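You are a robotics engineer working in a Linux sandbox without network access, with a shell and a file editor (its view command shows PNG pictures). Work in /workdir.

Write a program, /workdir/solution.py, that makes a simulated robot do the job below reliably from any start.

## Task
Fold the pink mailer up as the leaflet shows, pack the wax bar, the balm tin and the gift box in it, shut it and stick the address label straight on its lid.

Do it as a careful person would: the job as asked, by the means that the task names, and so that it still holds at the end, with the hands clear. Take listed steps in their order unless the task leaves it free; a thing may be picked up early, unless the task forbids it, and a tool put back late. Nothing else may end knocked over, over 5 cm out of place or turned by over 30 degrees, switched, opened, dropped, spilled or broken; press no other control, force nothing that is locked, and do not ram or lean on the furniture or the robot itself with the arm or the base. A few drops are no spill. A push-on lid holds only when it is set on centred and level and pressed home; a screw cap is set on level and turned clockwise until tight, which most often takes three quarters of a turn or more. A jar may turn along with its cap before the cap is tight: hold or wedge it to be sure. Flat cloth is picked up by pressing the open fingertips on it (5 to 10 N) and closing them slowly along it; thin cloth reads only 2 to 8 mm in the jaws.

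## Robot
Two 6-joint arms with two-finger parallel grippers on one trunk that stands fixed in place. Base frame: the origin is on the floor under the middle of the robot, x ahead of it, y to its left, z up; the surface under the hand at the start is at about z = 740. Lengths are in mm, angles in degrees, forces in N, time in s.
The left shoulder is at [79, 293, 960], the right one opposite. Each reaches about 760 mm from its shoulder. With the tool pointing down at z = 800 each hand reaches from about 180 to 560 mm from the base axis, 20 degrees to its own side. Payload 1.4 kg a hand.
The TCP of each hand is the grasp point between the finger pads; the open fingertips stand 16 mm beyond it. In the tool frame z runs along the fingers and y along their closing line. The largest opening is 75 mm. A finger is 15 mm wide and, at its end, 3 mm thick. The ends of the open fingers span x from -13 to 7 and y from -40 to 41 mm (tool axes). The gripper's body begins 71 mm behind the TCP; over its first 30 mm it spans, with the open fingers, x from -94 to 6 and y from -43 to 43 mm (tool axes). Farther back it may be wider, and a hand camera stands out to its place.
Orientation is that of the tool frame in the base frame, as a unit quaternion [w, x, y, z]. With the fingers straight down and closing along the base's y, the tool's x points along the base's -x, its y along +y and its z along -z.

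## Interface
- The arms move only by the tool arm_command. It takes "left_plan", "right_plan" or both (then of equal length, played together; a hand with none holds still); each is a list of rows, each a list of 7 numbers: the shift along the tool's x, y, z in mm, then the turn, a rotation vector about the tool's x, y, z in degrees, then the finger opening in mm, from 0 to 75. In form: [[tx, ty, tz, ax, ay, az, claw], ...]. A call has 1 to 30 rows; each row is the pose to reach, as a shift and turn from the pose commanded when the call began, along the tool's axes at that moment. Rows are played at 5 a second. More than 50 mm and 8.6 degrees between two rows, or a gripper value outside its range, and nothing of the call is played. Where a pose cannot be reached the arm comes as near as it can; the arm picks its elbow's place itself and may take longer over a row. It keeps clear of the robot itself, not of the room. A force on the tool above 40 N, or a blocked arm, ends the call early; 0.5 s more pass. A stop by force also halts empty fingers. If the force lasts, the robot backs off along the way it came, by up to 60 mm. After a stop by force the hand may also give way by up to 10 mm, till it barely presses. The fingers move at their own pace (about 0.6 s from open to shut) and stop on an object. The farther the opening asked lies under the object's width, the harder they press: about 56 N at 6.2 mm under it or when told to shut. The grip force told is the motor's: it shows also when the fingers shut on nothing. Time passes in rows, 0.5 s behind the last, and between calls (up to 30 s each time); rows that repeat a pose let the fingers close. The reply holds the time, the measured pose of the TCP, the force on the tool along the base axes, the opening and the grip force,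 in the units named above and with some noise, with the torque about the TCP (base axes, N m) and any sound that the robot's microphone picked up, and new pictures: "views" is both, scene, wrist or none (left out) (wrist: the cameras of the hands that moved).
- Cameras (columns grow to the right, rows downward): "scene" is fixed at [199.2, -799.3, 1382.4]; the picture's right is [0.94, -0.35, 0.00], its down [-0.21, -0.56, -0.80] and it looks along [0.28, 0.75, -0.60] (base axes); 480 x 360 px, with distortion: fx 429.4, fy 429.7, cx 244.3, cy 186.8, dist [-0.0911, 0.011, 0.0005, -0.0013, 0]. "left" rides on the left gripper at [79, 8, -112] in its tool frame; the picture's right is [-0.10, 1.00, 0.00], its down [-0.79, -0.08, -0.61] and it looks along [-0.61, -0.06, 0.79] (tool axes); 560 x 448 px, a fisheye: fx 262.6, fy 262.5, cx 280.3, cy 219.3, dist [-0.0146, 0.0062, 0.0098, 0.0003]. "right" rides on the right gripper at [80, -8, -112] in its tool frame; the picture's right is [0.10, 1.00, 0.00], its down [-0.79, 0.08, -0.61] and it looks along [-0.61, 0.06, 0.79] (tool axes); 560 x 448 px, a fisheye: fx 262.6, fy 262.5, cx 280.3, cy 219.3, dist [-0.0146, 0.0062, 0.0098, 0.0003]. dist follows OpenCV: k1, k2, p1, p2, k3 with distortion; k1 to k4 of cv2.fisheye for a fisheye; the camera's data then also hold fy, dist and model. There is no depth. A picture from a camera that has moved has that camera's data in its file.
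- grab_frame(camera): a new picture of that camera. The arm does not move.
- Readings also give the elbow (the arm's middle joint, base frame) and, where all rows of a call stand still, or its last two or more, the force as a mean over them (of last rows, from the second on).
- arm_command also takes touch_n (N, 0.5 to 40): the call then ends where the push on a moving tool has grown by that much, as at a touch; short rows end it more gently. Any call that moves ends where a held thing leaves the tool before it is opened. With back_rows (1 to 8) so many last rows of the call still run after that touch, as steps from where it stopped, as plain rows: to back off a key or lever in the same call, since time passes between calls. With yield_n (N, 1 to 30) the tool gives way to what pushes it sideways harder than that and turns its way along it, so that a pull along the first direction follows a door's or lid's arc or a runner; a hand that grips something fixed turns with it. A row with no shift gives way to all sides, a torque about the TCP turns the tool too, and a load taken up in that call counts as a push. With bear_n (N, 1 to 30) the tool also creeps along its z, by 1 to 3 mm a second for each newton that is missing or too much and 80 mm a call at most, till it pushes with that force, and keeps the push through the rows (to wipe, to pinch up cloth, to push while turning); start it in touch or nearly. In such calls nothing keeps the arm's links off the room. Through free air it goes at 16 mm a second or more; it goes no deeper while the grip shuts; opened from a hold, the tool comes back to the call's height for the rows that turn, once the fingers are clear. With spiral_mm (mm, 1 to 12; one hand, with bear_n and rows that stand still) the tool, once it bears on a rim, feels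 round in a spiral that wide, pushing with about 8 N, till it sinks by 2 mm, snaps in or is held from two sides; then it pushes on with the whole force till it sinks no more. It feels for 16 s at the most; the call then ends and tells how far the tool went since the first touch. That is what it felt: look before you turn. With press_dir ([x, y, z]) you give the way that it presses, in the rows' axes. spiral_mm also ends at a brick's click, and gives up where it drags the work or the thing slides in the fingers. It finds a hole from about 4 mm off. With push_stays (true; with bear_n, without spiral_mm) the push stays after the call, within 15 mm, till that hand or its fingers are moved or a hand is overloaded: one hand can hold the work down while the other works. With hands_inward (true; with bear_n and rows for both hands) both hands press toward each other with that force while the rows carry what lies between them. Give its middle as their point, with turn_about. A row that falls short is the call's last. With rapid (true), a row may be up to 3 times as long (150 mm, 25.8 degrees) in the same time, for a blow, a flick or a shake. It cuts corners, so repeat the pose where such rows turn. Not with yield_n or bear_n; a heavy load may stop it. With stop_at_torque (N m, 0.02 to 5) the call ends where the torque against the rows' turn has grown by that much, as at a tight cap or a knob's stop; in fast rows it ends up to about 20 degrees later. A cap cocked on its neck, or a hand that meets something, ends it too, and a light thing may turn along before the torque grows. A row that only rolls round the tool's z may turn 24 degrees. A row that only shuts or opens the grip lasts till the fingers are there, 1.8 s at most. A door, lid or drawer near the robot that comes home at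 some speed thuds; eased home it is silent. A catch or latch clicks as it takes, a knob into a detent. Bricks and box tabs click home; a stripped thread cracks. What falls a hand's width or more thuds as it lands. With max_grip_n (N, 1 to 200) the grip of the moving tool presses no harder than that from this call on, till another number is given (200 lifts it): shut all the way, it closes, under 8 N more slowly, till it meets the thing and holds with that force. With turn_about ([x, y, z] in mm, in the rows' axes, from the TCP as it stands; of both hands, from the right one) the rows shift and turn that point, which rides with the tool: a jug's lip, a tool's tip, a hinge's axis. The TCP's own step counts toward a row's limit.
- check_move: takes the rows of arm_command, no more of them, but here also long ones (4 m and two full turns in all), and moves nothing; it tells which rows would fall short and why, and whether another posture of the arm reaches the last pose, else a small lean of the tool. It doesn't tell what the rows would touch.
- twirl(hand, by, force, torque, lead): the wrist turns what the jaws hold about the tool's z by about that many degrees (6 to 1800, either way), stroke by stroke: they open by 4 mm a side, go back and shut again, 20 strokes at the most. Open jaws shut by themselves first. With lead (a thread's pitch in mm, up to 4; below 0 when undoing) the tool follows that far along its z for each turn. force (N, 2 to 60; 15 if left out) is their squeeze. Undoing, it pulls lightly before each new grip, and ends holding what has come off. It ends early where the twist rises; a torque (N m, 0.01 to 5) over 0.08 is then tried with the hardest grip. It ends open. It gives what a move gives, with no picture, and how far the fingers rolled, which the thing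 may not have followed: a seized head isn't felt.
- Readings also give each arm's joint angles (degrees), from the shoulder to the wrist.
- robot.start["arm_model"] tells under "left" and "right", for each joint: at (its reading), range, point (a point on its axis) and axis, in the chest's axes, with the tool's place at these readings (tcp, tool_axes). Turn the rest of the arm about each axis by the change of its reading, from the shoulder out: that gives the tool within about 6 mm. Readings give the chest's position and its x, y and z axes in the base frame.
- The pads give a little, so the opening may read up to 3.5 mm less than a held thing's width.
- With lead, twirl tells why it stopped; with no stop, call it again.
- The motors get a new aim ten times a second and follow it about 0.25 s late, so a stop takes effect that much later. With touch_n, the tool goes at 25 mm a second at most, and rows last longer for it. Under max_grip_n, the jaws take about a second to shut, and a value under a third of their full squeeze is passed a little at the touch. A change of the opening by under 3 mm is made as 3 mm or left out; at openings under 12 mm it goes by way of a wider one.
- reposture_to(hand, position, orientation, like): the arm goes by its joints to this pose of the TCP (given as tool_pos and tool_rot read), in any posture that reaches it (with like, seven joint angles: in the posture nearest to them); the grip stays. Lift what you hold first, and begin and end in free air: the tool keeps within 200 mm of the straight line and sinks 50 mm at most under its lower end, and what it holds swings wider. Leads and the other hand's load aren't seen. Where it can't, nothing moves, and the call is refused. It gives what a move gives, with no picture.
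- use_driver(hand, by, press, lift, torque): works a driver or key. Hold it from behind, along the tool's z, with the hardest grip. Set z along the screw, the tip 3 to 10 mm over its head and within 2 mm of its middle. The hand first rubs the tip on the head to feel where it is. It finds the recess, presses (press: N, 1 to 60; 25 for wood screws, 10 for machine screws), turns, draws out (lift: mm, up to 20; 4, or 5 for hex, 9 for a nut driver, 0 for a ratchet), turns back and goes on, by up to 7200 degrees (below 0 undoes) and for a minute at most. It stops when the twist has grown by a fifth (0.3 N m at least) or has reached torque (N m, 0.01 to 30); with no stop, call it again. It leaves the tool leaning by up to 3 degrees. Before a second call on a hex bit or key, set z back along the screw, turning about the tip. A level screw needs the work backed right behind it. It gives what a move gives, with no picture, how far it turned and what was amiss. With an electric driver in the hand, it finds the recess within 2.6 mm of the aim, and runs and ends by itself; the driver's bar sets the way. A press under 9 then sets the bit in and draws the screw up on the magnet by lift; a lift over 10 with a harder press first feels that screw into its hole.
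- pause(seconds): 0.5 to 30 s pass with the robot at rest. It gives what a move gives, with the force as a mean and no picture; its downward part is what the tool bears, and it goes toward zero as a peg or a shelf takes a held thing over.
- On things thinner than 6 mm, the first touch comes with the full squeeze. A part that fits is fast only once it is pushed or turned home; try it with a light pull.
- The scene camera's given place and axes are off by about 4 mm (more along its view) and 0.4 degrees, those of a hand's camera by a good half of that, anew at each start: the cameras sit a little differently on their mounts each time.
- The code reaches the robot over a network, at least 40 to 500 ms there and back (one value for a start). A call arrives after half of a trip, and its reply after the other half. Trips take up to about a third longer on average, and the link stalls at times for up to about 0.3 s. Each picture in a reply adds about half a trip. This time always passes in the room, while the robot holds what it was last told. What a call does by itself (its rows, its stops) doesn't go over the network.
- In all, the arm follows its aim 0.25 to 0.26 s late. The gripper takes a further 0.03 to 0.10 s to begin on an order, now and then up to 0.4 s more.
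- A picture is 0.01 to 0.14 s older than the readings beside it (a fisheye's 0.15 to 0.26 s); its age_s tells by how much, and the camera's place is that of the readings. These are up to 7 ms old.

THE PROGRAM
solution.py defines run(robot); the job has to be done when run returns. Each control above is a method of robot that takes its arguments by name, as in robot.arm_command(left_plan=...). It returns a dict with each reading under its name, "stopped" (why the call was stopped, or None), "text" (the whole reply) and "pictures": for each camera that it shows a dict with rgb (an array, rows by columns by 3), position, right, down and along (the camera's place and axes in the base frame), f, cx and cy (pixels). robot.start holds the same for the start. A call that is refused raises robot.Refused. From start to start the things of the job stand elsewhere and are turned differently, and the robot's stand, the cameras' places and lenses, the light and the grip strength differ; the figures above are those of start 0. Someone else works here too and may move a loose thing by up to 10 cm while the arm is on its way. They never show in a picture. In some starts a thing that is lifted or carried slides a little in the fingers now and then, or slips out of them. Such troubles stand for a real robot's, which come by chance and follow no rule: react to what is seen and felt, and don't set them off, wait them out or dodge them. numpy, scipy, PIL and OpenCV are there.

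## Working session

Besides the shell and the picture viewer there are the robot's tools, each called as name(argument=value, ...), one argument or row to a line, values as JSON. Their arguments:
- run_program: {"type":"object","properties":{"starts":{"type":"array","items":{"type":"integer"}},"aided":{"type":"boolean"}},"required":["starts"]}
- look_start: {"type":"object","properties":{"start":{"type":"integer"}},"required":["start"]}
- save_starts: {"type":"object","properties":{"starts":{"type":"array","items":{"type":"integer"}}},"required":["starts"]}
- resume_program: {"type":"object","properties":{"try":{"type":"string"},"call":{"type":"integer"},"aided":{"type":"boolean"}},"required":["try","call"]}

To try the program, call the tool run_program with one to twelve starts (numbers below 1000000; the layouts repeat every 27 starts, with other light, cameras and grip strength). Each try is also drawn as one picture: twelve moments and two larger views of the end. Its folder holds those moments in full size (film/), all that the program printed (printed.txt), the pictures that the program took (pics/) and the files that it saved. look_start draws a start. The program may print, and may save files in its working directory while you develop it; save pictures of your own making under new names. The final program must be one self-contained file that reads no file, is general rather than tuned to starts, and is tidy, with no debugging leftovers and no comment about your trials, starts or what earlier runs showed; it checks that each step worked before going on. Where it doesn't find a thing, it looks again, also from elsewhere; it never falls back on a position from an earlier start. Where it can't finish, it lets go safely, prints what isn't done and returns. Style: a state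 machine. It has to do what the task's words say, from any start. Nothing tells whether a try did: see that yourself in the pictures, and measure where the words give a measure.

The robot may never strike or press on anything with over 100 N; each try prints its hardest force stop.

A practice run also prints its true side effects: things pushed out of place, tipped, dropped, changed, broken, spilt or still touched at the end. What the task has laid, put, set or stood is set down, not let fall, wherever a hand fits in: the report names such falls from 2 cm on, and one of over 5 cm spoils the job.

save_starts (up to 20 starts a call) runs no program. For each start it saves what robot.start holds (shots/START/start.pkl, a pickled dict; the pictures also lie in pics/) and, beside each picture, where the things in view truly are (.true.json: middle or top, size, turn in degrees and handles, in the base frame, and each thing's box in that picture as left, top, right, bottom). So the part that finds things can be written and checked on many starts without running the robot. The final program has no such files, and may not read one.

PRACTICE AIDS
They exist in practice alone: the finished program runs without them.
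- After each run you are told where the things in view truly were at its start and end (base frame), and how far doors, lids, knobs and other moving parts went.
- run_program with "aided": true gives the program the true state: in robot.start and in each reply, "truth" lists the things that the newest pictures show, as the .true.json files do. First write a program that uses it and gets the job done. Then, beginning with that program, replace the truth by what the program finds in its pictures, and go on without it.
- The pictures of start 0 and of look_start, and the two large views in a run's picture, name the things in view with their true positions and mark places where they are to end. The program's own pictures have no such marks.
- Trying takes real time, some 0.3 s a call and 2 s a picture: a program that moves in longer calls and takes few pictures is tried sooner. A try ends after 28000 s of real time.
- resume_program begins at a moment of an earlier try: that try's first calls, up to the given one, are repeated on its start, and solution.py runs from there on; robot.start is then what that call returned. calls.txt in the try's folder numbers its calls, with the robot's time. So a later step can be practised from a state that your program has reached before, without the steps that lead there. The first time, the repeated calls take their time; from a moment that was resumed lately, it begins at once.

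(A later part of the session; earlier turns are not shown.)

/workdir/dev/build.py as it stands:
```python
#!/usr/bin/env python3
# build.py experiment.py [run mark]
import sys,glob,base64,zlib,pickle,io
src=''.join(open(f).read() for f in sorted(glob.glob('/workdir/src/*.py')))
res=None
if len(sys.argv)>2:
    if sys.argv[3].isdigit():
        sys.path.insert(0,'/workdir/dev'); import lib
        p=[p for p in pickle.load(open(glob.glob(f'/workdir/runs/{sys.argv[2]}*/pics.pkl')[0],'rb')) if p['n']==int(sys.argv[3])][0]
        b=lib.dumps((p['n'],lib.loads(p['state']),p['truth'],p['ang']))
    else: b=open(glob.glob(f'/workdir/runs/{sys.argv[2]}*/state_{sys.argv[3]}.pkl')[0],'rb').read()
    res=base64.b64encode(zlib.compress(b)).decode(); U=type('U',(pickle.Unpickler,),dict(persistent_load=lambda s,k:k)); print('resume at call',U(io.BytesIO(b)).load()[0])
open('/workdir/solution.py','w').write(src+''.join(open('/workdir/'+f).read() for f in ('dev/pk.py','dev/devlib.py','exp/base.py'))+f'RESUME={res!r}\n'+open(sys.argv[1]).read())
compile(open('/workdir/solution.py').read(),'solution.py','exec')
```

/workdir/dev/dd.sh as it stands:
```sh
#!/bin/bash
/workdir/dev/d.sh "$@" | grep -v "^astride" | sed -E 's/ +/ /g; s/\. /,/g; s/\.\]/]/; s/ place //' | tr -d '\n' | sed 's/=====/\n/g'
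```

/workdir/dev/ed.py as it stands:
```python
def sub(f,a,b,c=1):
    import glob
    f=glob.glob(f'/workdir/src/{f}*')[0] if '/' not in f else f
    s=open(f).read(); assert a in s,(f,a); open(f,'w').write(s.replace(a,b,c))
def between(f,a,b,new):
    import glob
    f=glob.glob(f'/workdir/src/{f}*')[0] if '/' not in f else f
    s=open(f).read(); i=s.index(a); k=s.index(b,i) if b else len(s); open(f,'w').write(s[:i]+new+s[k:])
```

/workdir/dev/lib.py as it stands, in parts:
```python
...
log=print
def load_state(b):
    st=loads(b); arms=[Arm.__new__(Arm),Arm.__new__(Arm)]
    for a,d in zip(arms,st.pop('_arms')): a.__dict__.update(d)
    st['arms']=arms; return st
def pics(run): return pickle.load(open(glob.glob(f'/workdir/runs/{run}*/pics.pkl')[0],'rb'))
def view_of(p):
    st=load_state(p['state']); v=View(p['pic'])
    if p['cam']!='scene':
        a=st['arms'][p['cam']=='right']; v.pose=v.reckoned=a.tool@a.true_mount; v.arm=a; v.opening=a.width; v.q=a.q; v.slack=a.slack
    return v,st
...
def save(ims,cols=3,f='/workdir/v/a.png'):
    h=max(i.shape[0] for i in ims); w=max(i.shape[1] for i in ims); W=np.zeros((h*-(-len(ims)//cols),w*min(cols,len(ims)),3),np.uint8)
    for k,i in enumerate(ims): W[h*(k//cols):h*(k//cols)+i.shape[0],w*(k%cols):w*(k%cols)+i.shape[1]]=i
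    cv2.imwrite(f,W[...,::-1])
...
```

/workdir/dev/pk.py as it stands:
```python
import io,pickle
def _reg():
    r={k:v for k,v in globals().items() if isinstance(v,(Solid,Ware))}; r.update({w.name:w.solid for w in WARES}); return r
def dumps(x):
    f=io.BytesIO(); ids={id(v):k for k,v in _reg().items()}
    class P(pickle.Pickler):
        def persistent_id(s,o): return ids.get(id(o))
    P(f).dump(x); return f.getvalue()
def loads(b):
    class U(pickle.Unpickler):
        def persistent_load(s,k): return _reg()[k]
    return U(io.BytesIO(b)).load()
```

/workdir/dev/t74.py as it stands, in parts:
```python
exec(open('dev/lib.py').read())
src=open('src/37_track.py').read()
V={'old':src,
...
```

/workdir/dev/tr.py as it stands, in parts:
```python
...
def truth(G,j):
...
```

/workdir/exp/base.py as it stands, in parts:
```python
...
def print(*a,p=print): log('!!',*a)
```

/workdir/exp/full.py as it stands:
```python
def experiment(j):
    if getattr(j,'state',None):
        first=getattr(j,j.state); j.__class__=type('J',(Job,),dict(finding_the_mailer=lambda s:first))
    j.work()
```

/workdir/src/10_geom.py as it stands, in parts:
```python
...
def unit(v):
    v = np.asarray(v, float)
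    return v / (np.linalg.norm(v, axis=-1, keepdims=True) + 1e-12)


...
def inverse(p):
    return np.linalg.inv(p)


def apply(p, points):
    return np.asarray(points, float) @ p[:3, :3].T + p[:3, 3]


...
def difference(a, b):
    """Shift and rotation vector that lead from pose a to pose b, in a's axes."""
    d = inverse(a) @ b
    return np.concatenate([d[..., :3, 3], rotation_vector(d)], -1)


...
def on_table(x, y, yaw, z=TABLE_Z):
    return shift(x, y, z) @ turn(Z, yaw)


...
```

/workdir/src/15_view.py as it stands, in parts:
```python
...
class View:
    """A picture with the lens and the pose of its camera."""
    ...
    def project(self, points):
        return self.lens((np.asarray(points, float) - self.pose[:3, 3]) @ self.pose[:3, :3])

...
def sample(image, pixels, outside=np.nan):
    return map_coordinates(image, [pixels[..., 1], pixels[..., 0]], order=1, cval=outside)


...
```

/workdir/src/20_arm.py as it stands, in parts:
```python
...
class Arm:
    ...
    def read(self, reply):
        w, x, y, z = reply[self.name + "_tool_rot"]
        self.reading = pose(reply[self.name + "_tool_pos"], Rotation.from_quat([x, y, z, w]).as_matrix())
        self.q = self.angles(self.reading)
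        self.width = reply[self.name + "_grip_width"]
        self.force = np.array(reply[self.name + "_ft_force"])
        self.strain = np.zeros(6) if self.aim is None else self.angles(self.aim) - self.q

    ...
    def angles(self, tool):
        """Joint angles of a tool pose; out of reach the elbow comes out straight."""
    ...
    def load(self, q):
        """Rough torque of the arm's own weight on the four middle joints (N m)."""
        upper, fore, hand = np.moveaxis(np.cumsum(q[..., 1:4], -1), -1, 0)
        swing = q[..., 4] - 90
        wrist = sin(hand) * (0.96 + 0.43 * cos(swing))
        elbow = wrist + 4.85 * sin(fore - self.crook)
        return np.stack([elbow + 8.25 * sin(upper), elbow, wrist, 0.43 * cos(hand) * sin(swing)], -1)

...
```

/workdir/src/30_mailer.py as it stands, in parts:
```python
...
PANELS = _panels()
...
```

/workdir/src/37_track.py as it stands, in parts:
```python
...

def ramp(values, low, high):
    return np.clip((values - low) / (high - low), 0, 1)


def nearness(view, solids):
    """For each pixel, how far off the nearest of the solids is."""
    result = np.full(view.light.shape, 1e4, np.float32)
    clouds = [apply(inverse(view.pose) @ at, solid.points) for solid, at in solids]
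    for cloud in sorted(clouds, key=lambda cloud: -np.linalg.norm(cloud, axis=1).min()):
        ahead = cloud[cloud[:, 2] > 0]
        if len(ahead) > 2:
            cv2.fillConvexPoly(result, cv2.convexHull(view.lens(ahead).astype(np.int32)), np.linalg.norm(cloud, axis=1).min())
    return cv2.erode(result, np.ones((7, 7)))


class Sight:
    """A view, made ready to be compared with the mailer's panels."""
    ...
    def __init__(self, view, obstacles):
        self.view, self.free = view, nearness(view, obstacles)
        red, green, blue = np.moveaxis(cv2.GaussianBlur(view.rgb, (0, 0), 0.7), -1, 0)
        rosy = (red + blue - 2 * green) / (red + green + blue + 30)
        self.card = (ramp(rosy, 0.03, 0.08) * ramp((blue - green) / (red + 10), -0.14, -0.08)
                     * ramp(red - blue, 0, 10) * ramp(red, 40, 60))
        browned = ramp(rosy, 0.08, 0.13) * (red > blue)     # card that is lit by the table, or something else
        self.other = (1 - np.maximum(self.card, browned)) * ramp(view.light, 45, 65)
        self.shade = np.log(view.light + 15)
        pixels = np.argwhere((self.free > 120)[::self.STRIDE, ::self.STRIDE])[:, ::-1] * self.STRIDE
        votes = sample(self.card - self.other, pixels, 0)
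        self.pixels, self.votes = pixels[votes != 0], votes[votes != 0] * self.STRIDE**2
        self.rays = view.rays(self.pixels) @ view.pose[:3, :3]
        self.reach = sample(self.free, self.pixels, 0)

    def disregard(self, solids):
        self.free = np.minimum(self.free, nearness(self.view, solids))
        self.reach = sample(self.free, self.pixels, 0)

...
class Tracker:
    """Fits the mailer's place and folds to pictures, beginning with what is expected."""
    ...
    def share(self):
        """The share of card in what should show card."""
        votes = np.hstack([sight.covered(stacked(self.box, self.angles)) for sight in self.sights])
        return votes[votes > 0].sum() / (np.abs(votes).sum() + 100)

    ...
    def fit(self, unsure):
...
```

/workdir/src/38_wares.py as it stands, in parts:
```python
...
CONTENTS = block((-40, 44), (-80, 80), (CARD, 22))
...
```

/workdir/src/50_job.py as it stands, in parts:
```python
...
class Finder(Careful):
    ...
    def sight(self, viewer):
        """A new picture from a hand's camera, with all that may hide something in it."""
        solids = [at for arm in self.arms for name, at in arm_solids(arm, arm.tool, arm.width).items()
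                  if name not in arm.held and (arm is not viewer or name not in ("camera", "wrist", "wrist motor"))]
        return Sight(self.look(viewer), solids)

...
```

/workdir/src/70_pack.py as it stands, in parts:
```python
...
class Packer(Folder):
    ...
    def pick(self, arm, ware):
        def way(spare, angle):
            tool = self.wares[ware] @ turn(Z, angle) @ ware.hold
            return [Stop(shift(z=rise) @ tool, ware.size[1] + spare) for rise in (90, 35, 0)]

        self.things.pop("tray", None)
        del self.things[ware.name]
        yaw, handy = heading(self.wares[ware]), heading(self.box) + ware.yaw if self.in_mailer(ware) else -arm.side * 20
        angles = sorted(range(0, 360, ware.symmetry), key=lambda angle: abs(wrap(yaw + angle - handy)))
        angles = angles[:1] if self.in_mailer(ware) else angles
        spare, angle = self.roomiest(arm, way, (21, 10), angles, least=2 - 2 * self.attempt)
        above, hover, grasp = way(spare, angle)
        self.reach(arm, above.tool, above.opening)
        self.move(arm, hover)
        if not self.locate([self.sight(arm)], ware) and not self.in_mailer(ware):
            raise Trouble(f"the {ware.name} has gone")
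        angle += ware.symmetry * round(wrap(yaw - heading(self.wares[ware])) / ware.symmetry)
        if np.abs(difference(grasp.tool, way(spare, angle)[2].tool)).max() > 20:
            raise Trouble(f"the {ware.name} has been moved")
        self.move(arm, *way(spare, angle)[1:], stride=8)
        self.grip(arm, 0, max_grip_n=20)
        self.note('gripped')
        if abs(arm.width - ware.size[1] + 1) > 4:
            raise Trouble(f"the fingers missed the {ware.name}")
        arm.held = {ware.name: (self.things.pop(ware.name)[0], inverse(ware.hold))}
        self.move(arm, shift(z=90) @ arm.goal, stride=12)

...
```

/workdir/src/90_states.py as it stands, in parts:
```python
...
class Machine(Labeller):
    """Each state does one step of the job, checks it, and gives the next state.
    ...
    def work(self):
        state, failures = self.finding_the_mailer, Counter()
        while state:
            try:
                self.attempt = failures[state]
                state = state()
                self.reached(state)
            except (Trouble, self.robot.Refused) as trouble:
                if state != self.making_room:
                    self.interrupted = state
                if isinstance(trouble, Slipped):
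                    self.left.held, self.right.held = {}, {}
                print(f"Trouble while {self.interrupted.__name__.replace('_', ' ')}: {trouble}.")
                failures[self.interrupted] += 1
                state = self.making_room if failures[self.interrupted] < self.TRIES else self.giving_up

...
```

View /workdir/v/a.png

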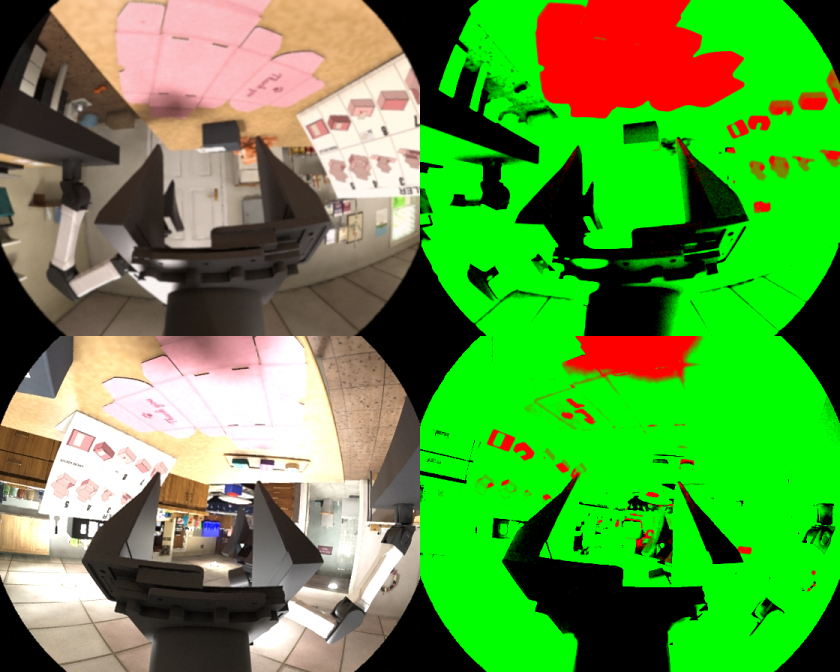

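```bash
cd /workdir && grep -n "pink" src/15_view.py src/30_mailer.py; cat > dev/t84.py <<'E'
exec(open('dev/lib.py').read())
for d in sorted(glob.glob('runs/12[01]_*')):
    P=pickle.load(open(d+'/pics.pkl','rb')); out=[]
    for p in P:
        if p['cam']=='scene' or not 40<p['n']<75: continue
        v,st=view_of(p)
        pts=apply(st['box'],np.array([(x,y,3) for x in range(130,220,10) for y in range(-70,71,10)]))
        if (apply(inverse(v.pose),pts)[:,2]<80).any(): continue
        px=v.project(pts); c=np.array([np.median(sample(v.rgb[...,k],px)) for k in range(3)])
        out.append((c[1],p['n'],p['cam'][0],c.round()))
    out.sort(key=lambda o:-o[0]); print(d[5:],*[x for o in out[:2]+out[-1:] for x in o[1:]])
E
python3 dev/t84.py
```

```text
src/15_view.py:17:        self.pink = (red + blue - 2 * green) / (3 * self.light + 30)
src/30_mailer.py:96:def pink_mask(view):
src/30_mailer.py:98:    return (cv2.GaussianBlur(view.pink, (0, 0), 0.8) > 0.065) & (red > blue) & (blue > 0.5 * red) & (red > 85)
src/30_mailer.py:103:    return find_flat([(view, np.where(pink_mask(view), 1.0, -1.0 * (view.light > 85))) for view in views],
src/30_mailer.py:107:def pink_edges(view, points, along, outward, reach):
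src/30_mailer.py:108:    """Where pink ends near each edge point: pixels, normals and which were found."""
src/30_mailer.py:113:    offset, height = strongest(fall(sample(view.pink, line)) * not_the_hand * (light[:, :-10] > 60))
src/30_mailer.py:121:        pixels, normals, found = pink_edges(view, points, along, outward, reach)
120_start10 48 l [255. 204. 204.] 41 l [254. 201. 200.] 50 r [230. 161. 166.]
120_start12 73 r [255. 208. 209.] 44 r [255. 193. 195.] 45 l [213. 143. 145.]
120_start13 54 r [254. 193. 205.] 45 l [255. 191. 203.] 43 l [237. 173. 184.]
120_start16 48 l [242. 185. 203.] 66 l [237. 181. 198.] 73 r [200. 147. 160.]
120_start17 73 r [231. 162. 164.] 45 l [240. 160. 159.] 50 r [201. 141. 142.]
120_start18 71 l [254. 181. 189.] 45 l [253. 174. 183.] 42 r [191. 135. 143.]
120_start19 66 l [249. 163. 155.] 46 r [241. 162. 157.] 67 r [213. 143. 138.]
120_start8 53 l [225. 162. 176.] 48 l [224. 160. 174.] 42 r [186. 133. 140.]
121_start17 45 l [240. 161. 159.] 41 l [240. 160. 159.] 50 r [200. 140. 141.]
121_start19 66 l [247. 163. 154.] 46 r [240. 162. 157.] 67 r [213. 143. 138.]
121_start27 54 r [254. 184. 187.] 70 r [254. 184. 187.] 53 l [224. 154. 158.]
121_start28 44 r [243. 168. 172.] 42 r [239. 166. 169.] 67 r [207. 143. 146.]
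121_start29 42 r [246. 189. 177.] 46 r [246. 189. 176.] 53 l [221. 167. 156.]
121_start30 48 l [243. 181. 192.] 53 l [241. 179. 190.] 42 r [200. 144. 154.]
121_start31 59 r [244. 175. 186.] 44 r [227. 162. 173.] 41 l [210. 141. 144.]
121_start32 49 r [254. 246. 254.] 44 r [255. 241. 252.] 65 l [66. 54. 48.]
121_start34 71 l [254. 177. 173.] 43 l [248. 165. 163.] 54 r [196. 130. 129.]
121_start36 72 l [254. 180. 175.] 53 l [254. 178. 174.] 67 r [223. 155. 158.]
```

```bash
cd /workdir && ls shots | tr '\n' ' '; ls shots/0 shots/0/pics; sed -n 1,30p src/15_view.py; sed -n 94,135p src/30_mailer.py
```

```text
0 1 10 11 12 13 14 15 16 17 18 19 2 3 4 5 6 7 8 9 shots/0:
pics
start.pkl

shots/0/pics:
000_left.json
000_left.png
000_left.true.json
000_right.json
000_right.png
000_right.true.json
000_scene.json
000_scene.png
000_scene.true.json

# ---------------------------------------------------------------- pictures

class View:
    """A picture with the lens and the pose of its camera."""

    def __init__(self, picture):
        self.rgb = np.asarray(picture["rgb"], np.float32)
        u, _, v = np.linalg.svd(np.array([picture["right"], picture["down"], picture["along"]], float).T)
        self.pose = pose(picture["position"], u @ v)
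        self.focal = np.array([picture["f"], picture.get("fy", picture["f"])])
        self.centre = np.array([picture["cx"], picture["cy"]])
        self.k = np.r_[np.asarray(picture.get("dist", []), float), np.zeros(5)]
        self.fisheye = picture.get("model") == "fisheye"
        red, green, blue = np.moveaxis(self.rgb, -1, 0)
        self.light = (red + green + blue) / 3
        self.pink = (red + blue - 2 * green) / (3 * self.light + 30)

    def lens(self, points):
        """Pixels of points given in the camera's frame."""
        k = self.k
        if self.fisheye:
            radius = np.hypot(points[..., 0], points[..., 1]) + 1e-9
            angle = np.arctan2(radius, points[..., 2])
            s = np.minimum(angle, 1.6)**2
            gain = angle * (1 + s * (k[0] + s * (k[1] + s * (k[2] + s * k[3])))) / radius
            return points[..., :2] * gain[..., None] * self.focal + self.centre
        x, y = np.moveaxis(points[..., :2] / np.maximum(points[..., 2:], 1e-3), -1, 0)
        s = np.minimum(x * x + y * y, 2)
        gain = 1 + s * (k[0] + s * (k[1] + s * k[4]))


def pink_mask(view):
    red, _, blue = np.moveaxis(view.rgb, -1, 0)
    return (cv2.GaussianBlur(view.pink, (0, 0), 0.8) > 0.065) & (red > blue) & (blue > 0.5 * red) & (red > 85)


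def find_blank(views):
    """Rough pose of the flat blank, and the share of it that was seen."""
    return find_flat([(view, np.where(pink_mask(view), 1.0, -1.0 * (view.light > 85))) for view in views],
                     [([panel[3] for panel in PANELS.values()], 1)], TABLE_Z, range(-180, 180, 3))


def pink_edges(view, points, along, outward, reach):
    """Where pink ends near each edge point: pixels, normals and which were found."""
    pixels, normals = edge_normals(view, points, along, outward)
    line = across(pixels, normals, reach)
    light = sample(view.light, line, 0)
    not_the_hand = light[:, 10:] > 0.55 * light[:, :-10]
    offset, height = strongest(fall(sample(view.pink, line)) * not_the_hand * (light[:, :-10] > 60))
    return pixels + normals * offset[:, None], normals, height > 0.055


def camera_over_blank(view, blank):
    """The camera's pose in the flat blank's frame, with a root of its information."""
    for reach in (36, 24, 12, 5, 3):
        points, along, outward = placed(blank, BLANK_EDGE)
        pixels, normals, found = pink_edges(view, points, along, outward, reach)
        local = apply(inverse(view.pose), points[found])

        def misses(six):
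            return ((view.lens(apply(inverse(nudge(six)), local)) - pixels[found]) * normals[found]).sum(1)

        six, information = settle(misses, np.zeros(6), 0, [4, 4, 4, 1.5, 1.5, 1.5], reach / 5)
        view.pose = view.pose @ nudge(six)
    if np.sum(np.abs(misses(six)) < 0.7) < 90:
        return None
    covariance = np.linalg.inv(information) + np.diag([0.4] * 3 + [0.1] * 3)**2
    return inverse(blank) @ view.pose, np.linalg.cholesky(np.linalg.inv(covariance)).T


def finger_edges(opening):
```

save_starts(
  starts=[32,100,101,102,103,104,105,106,107,108,109,110,111,112,113,114,115,116,117,118],
)

```text
shots/32: start.pkl, pics/000_scene.true.json, pics/000_right.true.json, pics/000_left.true.json
shots/100: start.pkl, pics/000_scene.true.json, pics/000_right.true.json, pics/000_left.true.json
shots/101: start.pkl, pics/000_scene.true.json, pics/000_right.true.json, pics/000_left.true.json
shots/102: start.pkl, pics/000_scene.true.json, pics/000_right.true.json, pics/000_left.true.json
shots/103: start.pkl, pics/000_scene.true.json, pics/000_right.true.json, pics/000_left.true.json
shots/104: start.pkl, pics/000_scene.true.json, pics/000_right.true.json, pics/000_left.true.json
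shots/105: start.pkl, pics/000_scene.true.json, pics/000_right.true.json, pics/000_left.true.json
shots/106: start.pkl, pics/000_scene.true.json, pics/000_right.true.json, pics/000_left.true.json
shots/107: start.pkl, pics/000_scene.true.json, pics/000_right.true.json, pics/000_left.true.json
shots/108: start.pkl, pics/000_scene.true.json, pics/000_right.true.json, pics/000_left.true.json
shots/109: start.pkl, pics/000_scene.true.json, pics/000_right.true.json, pics/000_left.true.json
shots/110: start.pkl, pics/000_scene.true.json, pics/000_right.true.json, pics/000_left.true.json
shots/111: start.pkl, pics/000_scene.true.json, pics/000_right.true.json, pics/000_left.true.json
shots/112: start.pkl, pics/000_scene.true.json, pics/000_right.true.json, pics/000_left.true.json
shots/113: start.pkl, pics/000_scene.true.json, pics/000_right.true.json, pics/000_left.true.json
shots/114: start.pkl, pics/000_scene.true.json, pics/000_right.true.json, pics/000_left.true.json
shots/115: start.pkl, pics/000_scene.true.json, pics/000_right.true.json, pics/000_left.true.json
shots/116: start.pkl, pics/000_scene.true.json, pics/000_right.true.json, pics/000_left.true.json
shots/117: start.pkl, pics/000_scene.true.json, pics/000_right.true.json, pics/000_left.true.json
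shots/118: start.pkl, pics/000_scene.true.json, pics/000_right.true.json, pics/000_left.true.json
```

save_starts(
  starts=[119,120,121,122,123,124,125,126,127,128,129,130,131,132,133,134,135,136,137,138],
)

```text
shots/119: start.pkl, pics/000_scene.true.json, pics/000_right.true.json, pics/000_left.true.json
shots/120: start.pkl, pics/000_scene.true.json, pics/000_right.true.json, pics/000_left.true.json
shots/121: start.pkl, pics/000_scene.true.json, pics/000_right.true.json, pics/000_left.true.json
shots/122: start.pkl, pics/000_scene.true.json, pics/000_right.true.json, pics/000_left.true.json
shots/123: start.pkl, pics/000_scene.true.json, pics/000_right.true.json, pics/000_left.true.json
shots/124: start.pkl, pics/000_scene.true.json, pics/000_right.true.json, pics/000_left.true.json
shots/125: start.pkl, pics/000_scene.true.json, pics/000_right.true.json, pics/000_left.true.json
shots/126: start.pkl, pics/000_scene.true.json, pics/000_right.true.json, pics/000_left.true.json
shots/127: start.pkl, pics/000_scene.true.json, pics/000_right.true.json, pics/000_left.true.json
shots/128: start.pkl, pics/000_scene.true.json, pics/000_right.true.json, pics/000_left.true.json
shots/129: start.pkl, pics/000_scene.true.json, pics/000_right.true.json, pics/000_left.true.json
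shots/130: start.pkl, pics/000_scene.true.json, pics/000_right.true.json, pics/000_left.true.json
shots/131: start.pkl, pics/000_scene.true.json, pics/000_right.true.json, pics/000_left.true.json
shots/132: start.pkl, pics/000_scene.true.json, pics/000_right.true.json, pics/000_left.true.json
shots/133: start.pkl, pics/000_scene.true.json, pics/000_right.true.json, pics/000_left.true.json
shots/134: start.pkl, pics/000_scene.true.json, pics/000_right.true.json, pics/000_left.true.json
shots/135: start.pkl, pics/000_scene.true.json, pics/000_right.true.json, pics/000_left.true.json
shots/136: start.pkl, pics/000_scene.true.json, pics/000_right.true.json, pics/000_left.true.json
shots/137: start.pkl, pics/000_scene.true.json, pics/000_right.true.json, pics/000_left.true.json
shots/138: start.pkl, pics/000_scene.true.json, pics/000_right.true.json, pics/000_left.true.json
```

save_starts(
  starts=[139,140,141,142,143,144,145,146,147,148,149,150,151,152,153,154,155,156,157,158],
)

```text
shots/139: start.pkl, pics/000_scene.true.json, pics/000_right.true.json, pics/000_left.true.json
shots/140: start.pkl, pics/000_scene.true.json, pics/000_right.true.json, pics/000_left.true.json
shots/141: start.pkl, pics/000_scene.true.json, pics/000_right.true.json, pics/000_left.true.json
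shots/142: start.pkl, pics/000_scene.true.json, pics/000_right.true.json, pics/000_left.true.json
shots/143: start.pkl, pics/000_scene.true.json, pics/000_right.true.json, pics/000_left.true.json
shots/144: start.pkl, pics/000_scene.true.json, pics/000_right.true.json, pics/000_left.true.json
shots/145: start.pkl, pics/000_scene.true.json, pics/000_right.true.json, pics/000_left.true.json
shots/146: start.pkl, pics/000_scene.true.json, pics/000_right.true.json, pics/000_left.true.json
shots/147: start.pkl, pics/000_scene.true.json, pics/000_right.true.json, pics/000_left.true.json
shots/148: start.pkl, pics/000_scene.true.json, pics/000_right.true.json, pics/000_left.true.json
shots/149: start.pkl, pics/000_scene.true.json, pics/000_right.true.json, pics/000_left.true.json
shots/150: start.pkl, pics/000_scene.true.json, pics/000_right.true.json, pics/000_left.true.json
shots/151: start.pkl, pics/000_scene.true.json, pics/000_right.true.json, pics/000_left.true.json
shots/152: start.pkl, pics/000_scene.true.json, pics/000_right.true.json, pics/000_left.true.json
shots/153: start.pkl, pics/000_scene.true.json, pics/000_right.true.json, pics/000_left.true.json
shots/154: start.pkl, pics/000_scene.true.json, pics/000_right.true.json, pics/000_left.true.json
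shots/155: start.pkl, pics/000_scene.true.json, pics/000_right.true.json, pics/000_left.true.json
shots/156: start.pkl, pics/000_scene.true.json, pics/000_right.true.json, pics/000_left.true.json
shots/157: start.pkl, pics/000_scene.true.json, pics/000_right.true.json, pics/000_left.true.json
shots/158: start.pkl, pics/000_scene.true.json, pics/000_right.true.json, pics/000_left.true.json
```

```bash
cd /workdir && cat > dev/t85.py <<'E'
exec(open('dev/lib.py').read())
import json
rows=[]
for d in sorted(glob.glob('shots/*'),key=lambda d:int(d[6:])):
    S=pickle.load(open(d+'/start.pkl','rb')); V={c:View(p) for c,p in S['pictures'].items()}
    T=json.load(open(d+'/pics/000_scene.true.json')); T=T if isinstance(T,list) else T['things']
    m=[t for t in T if t['name']=='pink mailer'][0]; box=on_table(*m['centre'][:2],m['yaw']+90)
    for c in('left','right'):
        v=V[c]; pts=apply(box,np.array([(x,y,3) for x in range(-90,220,6) for y in range(-60,61,6)]))
        loc=apply(inverse(v.pose),pts); px=v.project(pts); s=Sight(v,[])
        k=(unit(loc)[:,2]>.7)&(sample(v.light,px,0)>90)&(px[:,1]<190)
        if k.sum()<40: continue
        col=np.array([sample(v.rgb[...,i],px[k]) for i in range(3)]).T
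        rows.append((int(d[6:]),c,np.median(col,0),np.percentile(col[:,1],90),sample(s.card,px[k]).mean(),sample(s.other,px[k]).mean()))
print(len(rows))
for key,name in((lambda r:-r[3],'bright'),(lambda r:r[2][1],'dark'),(lambda r:r[4],'card'),(lambda r:(r[2][2]-r[2][1])/r[2][0],'warm'),(lambda r:(r[2][0]-r[2][2]),'cold')):
    print(name,*[f'{r[0]}{r[1][0]} {r[2].round().astype(int)} {r[3]:.0f} c{r[4]:.2f} o{r[5]:.2f};' for r in sorted(rows,key=key)[:6]])
E
python3 dev/t85.py
```

```text
90
bright 103r [254 204 211] 236 c0.70 o0.30; 133r [255 227 233] 231 c0.37 o0.63; 154r [255 214 224] 227 c0.76 o0.24; 106r [255 212 209] 217 c0.56 o0.44; 13r [255 210 224] 214 c0.96 o0.04; 103l [254 188 192] 214 c0.92 o0.08;
dark 116l [130  82  81] 98 c1.00 o0.00; 111l [144  97 101] 124 c1.00 o0.00; 150l [132  97 107] 124 c1.00 o0.00; 150r [143  99 105] 131 c1.00 o0.00; 136r [153  99  97] 130 c1.00 o0.00; 110r [165 100  99] 122 c1.00 o0.00;
card 133r [255 227 233] 231 c0.37 o0.63; 106r [255 212 209] 217 c0.56 o0.44; 103r [254 204 211] 236 c0.70 o0.30; 154r [255 214 224] 227 c0.76 o0.24; 114r [223 156 154] 182 c0.90 o0.10; 103l [254 188 192] 214 c0.92 o0.08;
warm 138r [187 122 117] 145 c1.00 o0.00; 105r [184 121 116] 165 c1.00 o0.00; 104l [255 181 174] 185 c1.00 o0.00; 145r [249 163 157] 168 c1.00 o0.00; 130r [178 116 112] 141 c1.00 o0.00; 151r [169 113 110] 136 c1.00 o0.00;
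cold 133r [255 227 233] 231 c0.37 o0.63; 150l [132  97 107] 124 c1.00 o0.00; 13r [255 210 224] 214 c0.96 o0.04; 154r [255 214 224] 227 c0.76 o0.24; 108r [180 129 145] 147 c1.00 o0.00; 101r [144 101 109] 145 c1.00 o0.00;
```

```bash
cd /workdir && python3 - <<'E'
exec(open('dev/ed.py').read())
sub('37_track','''def ramp(values, low, high):
    return np.clip((values - low) / (high - low), 0, 1)


''','')
sub('15_view','''class View:
''','''def ramp(values, low, high):
    return np.clip((values - low) / (high - low), 0, 1)


def unclipped(rgb):
    """A picture in which overexposed card has been given back the red that was cut off."""
    red, green, blue = np.moveaxis(cv2.GaussianBlur(rgb, (0, 0), 0.7), -1, 0)
    warm = red > blue + 30
    overexposed = ramp(np.sum(red[warm] > 248) / (warm.sum() + 1), 0.04, 0.1)
    lost = ramp(red, 244, 251) * ramp(red - green, 3, 8) * np.maximum(1.4 * np.minimum(green, blue) - red, 0)
    return rgb + np.float32(overexposed * lost[..., None] * X)


class View:
''')
sub('15_view','''        red, green, blue = np.moveaxis(self.rgb, -1, 0)
        self.light = (red + green + blue) / 3
''','''        self.light, self.unclipped = self.rgb.mean(-1), unclipped(self.rgb)
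        red, green, blue = np.moveaxis(self.unclipped, -1, 0)
''')
sub('30_mailer','''    red, _, blue = np.moveaxis(view.rgb, -1, 0)
    return (cv2''','''    red, _, blue = np.moveaxis(view.unclipped, -1, 0)
    return (cv2''')
sub('37_track','cv2.GaussianBlur(view.rgb, (0, 0), 0.7), -1, 0)','cv2.GaussianBlur(view.unclipped, (0, 0), 0.7), -1, 0)')
E
python3 dev/t85.py | grep card; python3 - <<'E'
exec(open('dev/lib.py').read())
V=[View(p['pic']) for p in pics('121_start32') if p['cam']=='right' and p['n'] in(44,49)]+[View([p for p in pics('121_start32') if p['cam']=='right' and p['n']>n][0]['pic']) for n in (200,470)]
V+=[View(pickle.load(open(f'shots/{n}/start.pkl','rb'))['pictures']['right']) for n in(133,106)]
ims=[];ms=[]
for v in V:
    s=Sight(v,[]); r,g,b=np.moveaxis(v.rgb,-1,0); print(round(np.mean(r[r>b+30]>248),2),end=' ')
    f=lambda a: cv2.resize(a[:260],None,fx=.7,fy=.7,interpolation=cv2.INTER_AREA)
    ims.append(f(v.rgb.astype(np.uint8))); ms.append(f((np.dstack([s.card,s.other,0*s.card])*255).astype(np.uint8)))
save(ims[:3]+ms[:3]+ims[3:]+ms[3:],3)
E
```

```text
card 114r [223 156 154] 182 c0.90 o0.10; 6r [195 135 137] 157 c0.93 o0.07; 141r [151 103 107] 121 c0.93 o0.07; 144l [221 162 172] 186 c0.99 o0.01; 3l [228 167 181] 171 c0.99 o0.01; 131l [151 104 104] 128 c0.99 o0.01;
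0.27 0.52 0.15 0.06 0.32 0.24 
```

View /workdir/v/a.png

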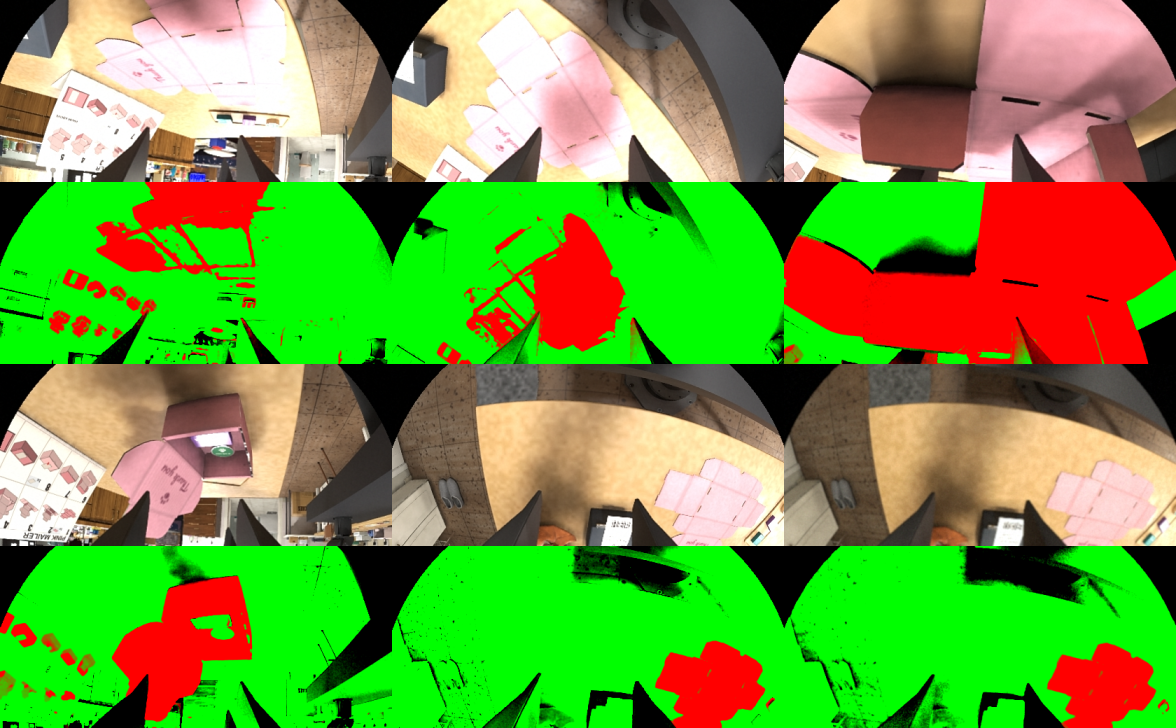

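```bash
cd /workdir && python3 - <<'E'
exec(open('dev/ed.py').read())
between('15_view','def unclipped','class View','''def unclipped(rgb):
    """A picture in which overexposed card has been given back the red that was cut off, and where no colour is left."""
    red, green, blue = np.moveaxis(cv2.GaussianBlur(rgb, (0, 0), 0.7), -1, 0)
    warm, least = red > blue + 30, np.minimum(green, blue)
    clipped = ramp(red, 244, 251) * float(ramp(np.sum(red[warm] > 248) / (warm.sum() + 1), 0.04, 0.1))
    lost = clipped * ramp(red - green, 3, 8) * np.maximum(1.4 * least - red, 0)
    return rgb + lost[..., None] * np.float32(X), clipped * ramp(least, 238, 245)


''')
sub('15_view','''        self.light, self.unclipped = self.rgb.mean(-1), unclipped(self.rgb)
''','''        self.light = self.rgb.mean(-1)
        self.unclipped, self.dazzled = unclipped(self.rgb)
''')
sub('37_track','(1 - np.maximum(self.card, browned))','(1 - np.max([self.card, browned, view.dazzled], 0))')
sub('70_pack','''        arm.held = {ware.name: (self.things.pop(ware.name)[0], inverse(ware.hold))}
''','''        self.things.pop(ware.name, None)
        arm.held = {ware.name: (ware.solid, inverse(ware.hold))}
''')
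E
cat > dev/t86.py <<'E'
exec(open('dev/lib.py').read())
for run,ns in (('121_start32',(44,49,89,90)),('120_start12',(44,73)),('120_start10',(41,48))):
  for p in [p for p in pics(run) if p['n'] in ns]:
    j=Machine.__new__(Machine); j.__dict__.update(load_state(p['state'])); j.left,j.right=j.arms; v,st=view_of(p); arm=j.arms[p['cam']=='right']; v.arm=arm; j.look=lambda a:v
    s=j.sight(arm); t=Tracker([s],j.box,j.angles,PANELS); sh=t.share(); t.fit(())
    print(p['n'],p['cam'],sh,t.share(),difference(j.box,t.box),v.pink.dtype)
# exposure over the run
for run in('121_start32','120_start12','120_start10','121_start27'):
    o=[]
    for p in pics(run):
        if p['cam']=='scene': continue
        r,g,b=np.moveaxis(p['pic']['rgb'].astype(float),-1,0); e=np.mean(r[r>b+30]>248)
        if e>.1: o.append(f"{p['n']}{p['cam'][0]}{e*100:.0f}")
    print(run,*o)
E
python3 dev/t86.py
```

```text
44 right 0.97549427 0.97631395 [-0.8  1.   0.   0.   0.   0.2] float32
49 right 0.85131204 0.9599774 [12.1  6.7  0.   0.   0.  -0.3] float32
89 left 0.9820827 0.99557406 [ 1.1 -3.1  0.   0.   0.   0.3] float32
90 right 0.9937522 0.99550265 [-0.2  1.5  0.   0.   0.   0.2] float32
44 right 0.9880223 0.9940005 [ 0.4  2.5  0.   0.   0.  -0.1] float32
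73 right 0.9855342 0.9945523 [ 1.5  1.9  0.   0.   0.  -0.3] float32
41 left 0.88560766 0.9898796 [-1.1  9.6  0.   0.   0.  -1.1] float32
48 left 0.9769963 0.991145 [ 3.3 -1.   0.   0.   0.  -0.3] float32
121_start32 4l45 5r41 7l48 11l44 13l44 15l17 17l49 19l49 21l27 26r40 28r41 30r38 32r32 34r35 36r15 38r39 41l36 42r24 43l26 44r27 48l30 49r52 51l39 53l41 55l46 57l36 59l10 61l42 63l36 65l38 68r23 70r43 72r25 74r39 76r22 78r28 80r26 82r36 85l33 86r24 87l29 88r24 89l31 90r24 92l30 94r36 97l28 98r24 110l33 111r30 115l36 116r26 131l33 132r23 143l28 144r19 148l30 149r18 158l32 159r20 160l28 161r18 168l31 169r16 181l30 182r16 186l33 187r17 196l31 197r17 201l29 202r15 213l28 214r16 226l23 227r13 239l20 240r21 244l27 245r18 249l23 250r12 262l22 263r15 267l24 268r17 273l25 274r25 283l37 284r13 307l13 314l17 315r12 341r14 366l24 369l16 374l49 379l18 381l25 390l12 392l40 395l56 406l16 408l27 411l16 413l45 416l54 424l24 426l23 434l12 436l29 441l44 444l27 448l23 454r17 455l10 463l17 470l27 487l30 500l15 506l21 518l17 524l19 532l14 533r15 536l23 537r13 539l19 540r15 542l28 543r11 551l36 552r13 554r38 561l28 562r20 564r48 575l32 576r29 577l32 598l24 599r18 600l28 601r17
120_start12 5r11 7l23 9l14 11l28 13l19 19l16 21l29 24r25 26r33 28r38 30r27 32r33 34r33 36r24 38r21 41l28 42r31 43l15 44r31 46r31 48l15 50r22 54r31 66l21 67r30 73r35 89l18 90r18 99l19 100r17 112l14 113r17 117l19 118r21 122l13 163l15 164r19 169r13 182r14 187r21 192l16 193r18 203r15 226l10 312r11 338r18 352l16 361r10 373r12 390r16 403r12 427r11 439r10 442r14 454r17 456r10 464r18 468r21 477l11 478r11 479l10 501r16 503r16
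120_start10 4l23 5r14 7l52 9l41 11l42 13l41 15l36 17l48 19l36 21l43 24r12 26r32 28r27 32r24 34r30 36r13 38r12 41l39 42r30 43l35 45l36 46r16 48l57 53l37 54r14 66l34 67r31 71l28 88l29 98l37 111l30 116l34 117r21 126l32 127r19 131l33 141l27 154l32 166l22 171l27 184l21 189l27 190r16 199l24 200r10 204l20 217l14 218r13 222l27 223r17 228l16 229r16 238l15 239r13 262l12 269l25 298l14 349l36 354l43 359l17 361l16 369l20 371l18 374l32 378l39 393l32 396l43 406l13 416l33 433l21 446l19 452l13 464l25 470l26 478l16 479r11 482l21 483r11 485l15 488l28 498l24 512l15 514l20 535l28 537l34 538r11
121_start27 5r11 7l20 9l14 11l18 13l22 17l12 21l11 24r19 26r22 32r14 34r34 38r16 41l24 42r13 43l31 44r29 45l30 46r18 50r15 54r36 66l34 67r24 69l33 70r33 75r23 101r14 114r18 133l20 134r27 207r18 212r13 225r12 229l14 435l10 436r10 448r12 490l13 530r15
```

```bash
cd /workdir && grep -l "Tracker(" dev/*.py | xargs ls -lt | head -5; sed -n '120,175p' dev/devlib.py | grep -n -A14 "def tracked"; cat exp/base.py | head -40
```

```text
-rw-r--r-- 1 agent agent  846 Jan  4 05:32 dev/t86.py
-rw-r--r-- 1 agent agent  983 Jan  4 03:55 dev/t75.py
-rw-r--r-- 1 agent agent 1320 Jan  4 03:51 dev/t74.py
-rw-r--r-- 1 agent agent  935 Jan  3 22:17 dev/t41.py
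-rw-r--r-- 1 agent agent 3576 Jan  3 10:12 dev/tr.py
class Job(Aided,Machine):
    TRIES=3
    def reached(j,state):
        j.state=state and state.__name__; mark(j,str(j.state)+(str(len(j.packed)) if j.state=='packing' else ''))
    def tracked(j,fit):
        r=j.robot; seen={}; fresh=set(); an=dict(fit.angles); e=''
        for p in r.pics[-len(fit.sights):]:
            seen.update({k:t for n,t in p['truth'].items() for k in [NAMES.get(n[12:])] if k in p['fresh']}); fresh|=set(p['fresh'])
        an.update({k:r.ang[k] for k in fresh})
        if len(seen)>2:
            B=true_box(seen,an)
            if not hasattr(j,'gauge'): j.gauge=j.box@inverse(B)
            e=difference(j.gauge@B,fit.box)[[0,1,5]]
        last=_LAST.setdefault('fit',{})
        ks=[k for k in PANELS if k in an and (abs(fit.angles.get(k,0)-an[k])>4 and k not in j.locked or abs(fit.angles.get(k,0)-last.get(k,0))>4)]; last.update({k:fit.angles.get(k,0) for k in ks})
        log(f'[{r.n}] seen',I([*fit.box[:2,3],heading(fit.box)]),e,f'sh{fit.share():.2f}',' '.join(f'{short(k)}={fit.angles.get(k,0):.0f}'+(f'/{an[k]:.0f}' if k in fresh else '') for k in ks))
    def located(j,w,at,m,share):
        t=j.robot.truth.get(w.name if w else 'address label'); e=''
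        if t and hasattr(j,'gauge'): e=np.r_[apply(at,(0,0,w.size[2]/2 if w else 0))-apply(j.gauge,t['centre']),wrap(heading(at)-heading(j.gauge)-t['yaw'],90)*(not(w and w.round))],t['tilt']
        log('    at',w.name[:4] if w else 'label',I(apply(inverse(j.box),at[:3,3])),m,share,*e)
def print(*a,p=print): log('!!',*a)
```

```bash
cd /workdir && cat > dev/t87.py <<'E'
# re-track the 'seen' events of runs; errors against truth.  usage: t87.py mode run...
exec(open('dev/lib.py').read())
import re
if sys.argv[1]=='old': unclipped=lambda rgb:(rgb,np.zeros(rgb.shape[:2],np.float32))
for run in sys.argv[2:]:
    P=pics(run); L=open(glob.glob(f'runs/{run}/log.txt')[0]).read(); errs=[]; bad=[]
    for n in map(int,re.findall(r'^\[(\d+)\] seen',L,re.M)):
        PP=[p for p in P if p['n']==n or (p['n']==n-1 and p['cam']=='left')]
        j=Machine.__new__(Machine); j.__dict__.update(load_state(PP[-1]['state'])); j.left,j.right=j.arms
        S=[]
        for p in PP:
            v=view_of(p)[0]; v.arm=j.arms[p['cam']=='right']; j.look=lambda a:v; S.append(j.sight(v.arm))
            S[-1].disregard([(CONTENTS, j.box)] * bool(j.packed)+[(so, a.tool @ at) for a in j.arms for so, at in a.held.values()])
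        fit=Tracker(S,j.box,j.angles,j.locked).fit(j.touched&{'lid','tuck','left wing','right wing'})
        for k in set(sum((p['fresh'] for p in PP),[]))-j.locked:
            t=PP[-1]['ang'][k]; e=fit.angles.get(k,0)-t
            if abs(t)>3 or abs(e)>3: errs.append(e)
            if abs(e)>8: bad.append(f'{n}:{k}{e:+.0f}')
    print(sys.argv[1],run,len(errs),round(np.sqrt(np.mean(np.minimum(np.square(errs),64))),2),*bad,flush=True)
E
R="121_start32 120_start12 120_start10 121_start27"; python3 dev/t87.py old $R > /tmp/o.txt & python3 dev/t87.py new $R; wait; cat /tmp/o.txt
```

```text
new 121_start32 123 3.1 132:right front ear+13 132:left front ear+12 144:right front ear+13 144:left front ear+12 149:left front ear+12 159:right front ear+69 159:left front ear+12 161:left front ear+12 169:left front ear+12 182:left front ear+12 187:left front ear+12 197:left front ear+12
new 120_start12 113 2.52 90:right front ear+11 90:left front ear+11 100:left front ear+11 113:left front ear+11 118:left front ear+12 193:right back ear-12 478:tuck+21
new 120_start10 128 2.75 89:right front ear+12 89:left front ear+12 99:left front ear+12 112:left front ear+12 117:left front ear+12 127:left front ear+12 483:tuck-8 513:tuck+17
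new 121_start27 134 2.75 91:right front ear+12 91:left front ear+12 101:left front ear+12 114:right back ear+54 114:left front ear+12 116:left front ear+12 129:left front ear+12 134:left front ear+12 236:right back ear-10
old 121_start32 123 3.15 132:right front ear+13 132:left front ear+12 144:right front ear+13 144:left front ear+12 149:left front ear+12 159:right front ear+69 159:left front ear+12 161:left front ear+12 169:left front ear+12 182:left front ear+12 187:left front ear+12 197:left front ear+12
old 120_start12 113 2.53 90:right front ear+11 90:left front ear+11 100:left front ear+11 113:left front ear+11 118:left front ear+12 193:right back ear-12 478:tuck+21
old 120_start10 128 2.7 89:right front ear+12 89:left front ear+12 99:left front ear+12 112:left front ear+12 117:left front ear+12 127:left front ear+12 513:tuck+17
old 121_start27 134 2.74 91:right front ear+12 91:left front ear+12 101:left front ear+12 114:left front ear+12 114:right back ear+54 116:left front ear+12 129:left front ear+12 134:left front ear+12 236:right back ear-10
```

```bash
cd /workdir && python3 - <<'E'
exec(open('dev/ed.py').read())
sub('90_states','''            except (Trouble, self.robot.Refused) as trouble:
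''','''            except Exception as trouble:        # also a refused call, or a fit that fails
                log(*traceback.format_exc().splitlines()[-6:] * (not isinstance(trouble, Trouble)))
''')
E
cat dev/S.sh; python3 dev/build.py exp/full.py; dev/dd.sh 0 2>&1 | tail -3
```

```text
#!/bin/bash
# S.sh run: troubles and last marks per start
for d in /workdir/runs/$1_*; do echo "$(basename $d): $(grep -n '^!!\|Error' $d/log.txt | sed 's/!! Trouble while //' | cut -c1-110 | tr '\n' '|') $(grep '== mark' $d/log.txt | tail -2 | head -1 | cut -c8-)"; done

 0[460,-74,0,1,18] DRAG[460,-74,0,18,18][430,-74,0,13,18][400,-82,0,-11,18] SLIDE sweep (40, 50) [(11, 'finger 1', 'front', 8)][ 370,-114,0,4,12] SLIDE pin (35, 90, 35) [(11, 'camera', 'feeder', 0)][420,14,0,-17,18] SLIDE heaved 41[420,-10,0,18,18] heaved 88 take_ear (20,) [(9, 'tip -1', 'right outer', 1)] heaved 89squared card -1 plate/left top/l/0squared card -1 plate/right top/r/0[420,-10,0,18,18]lowered card -0 gift box/right inner/l/0[420,-10,0,18,18]('steer', [0.0, -2.0, 0.0], [0.0, 2.0, 0.0]) card -0 knuckles/tuck/r/0laid card -1 label/lid/r/0
```

```bash
cd /workdir && python3 dev/build.py exp/full.py
```

```text
(no output)
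```

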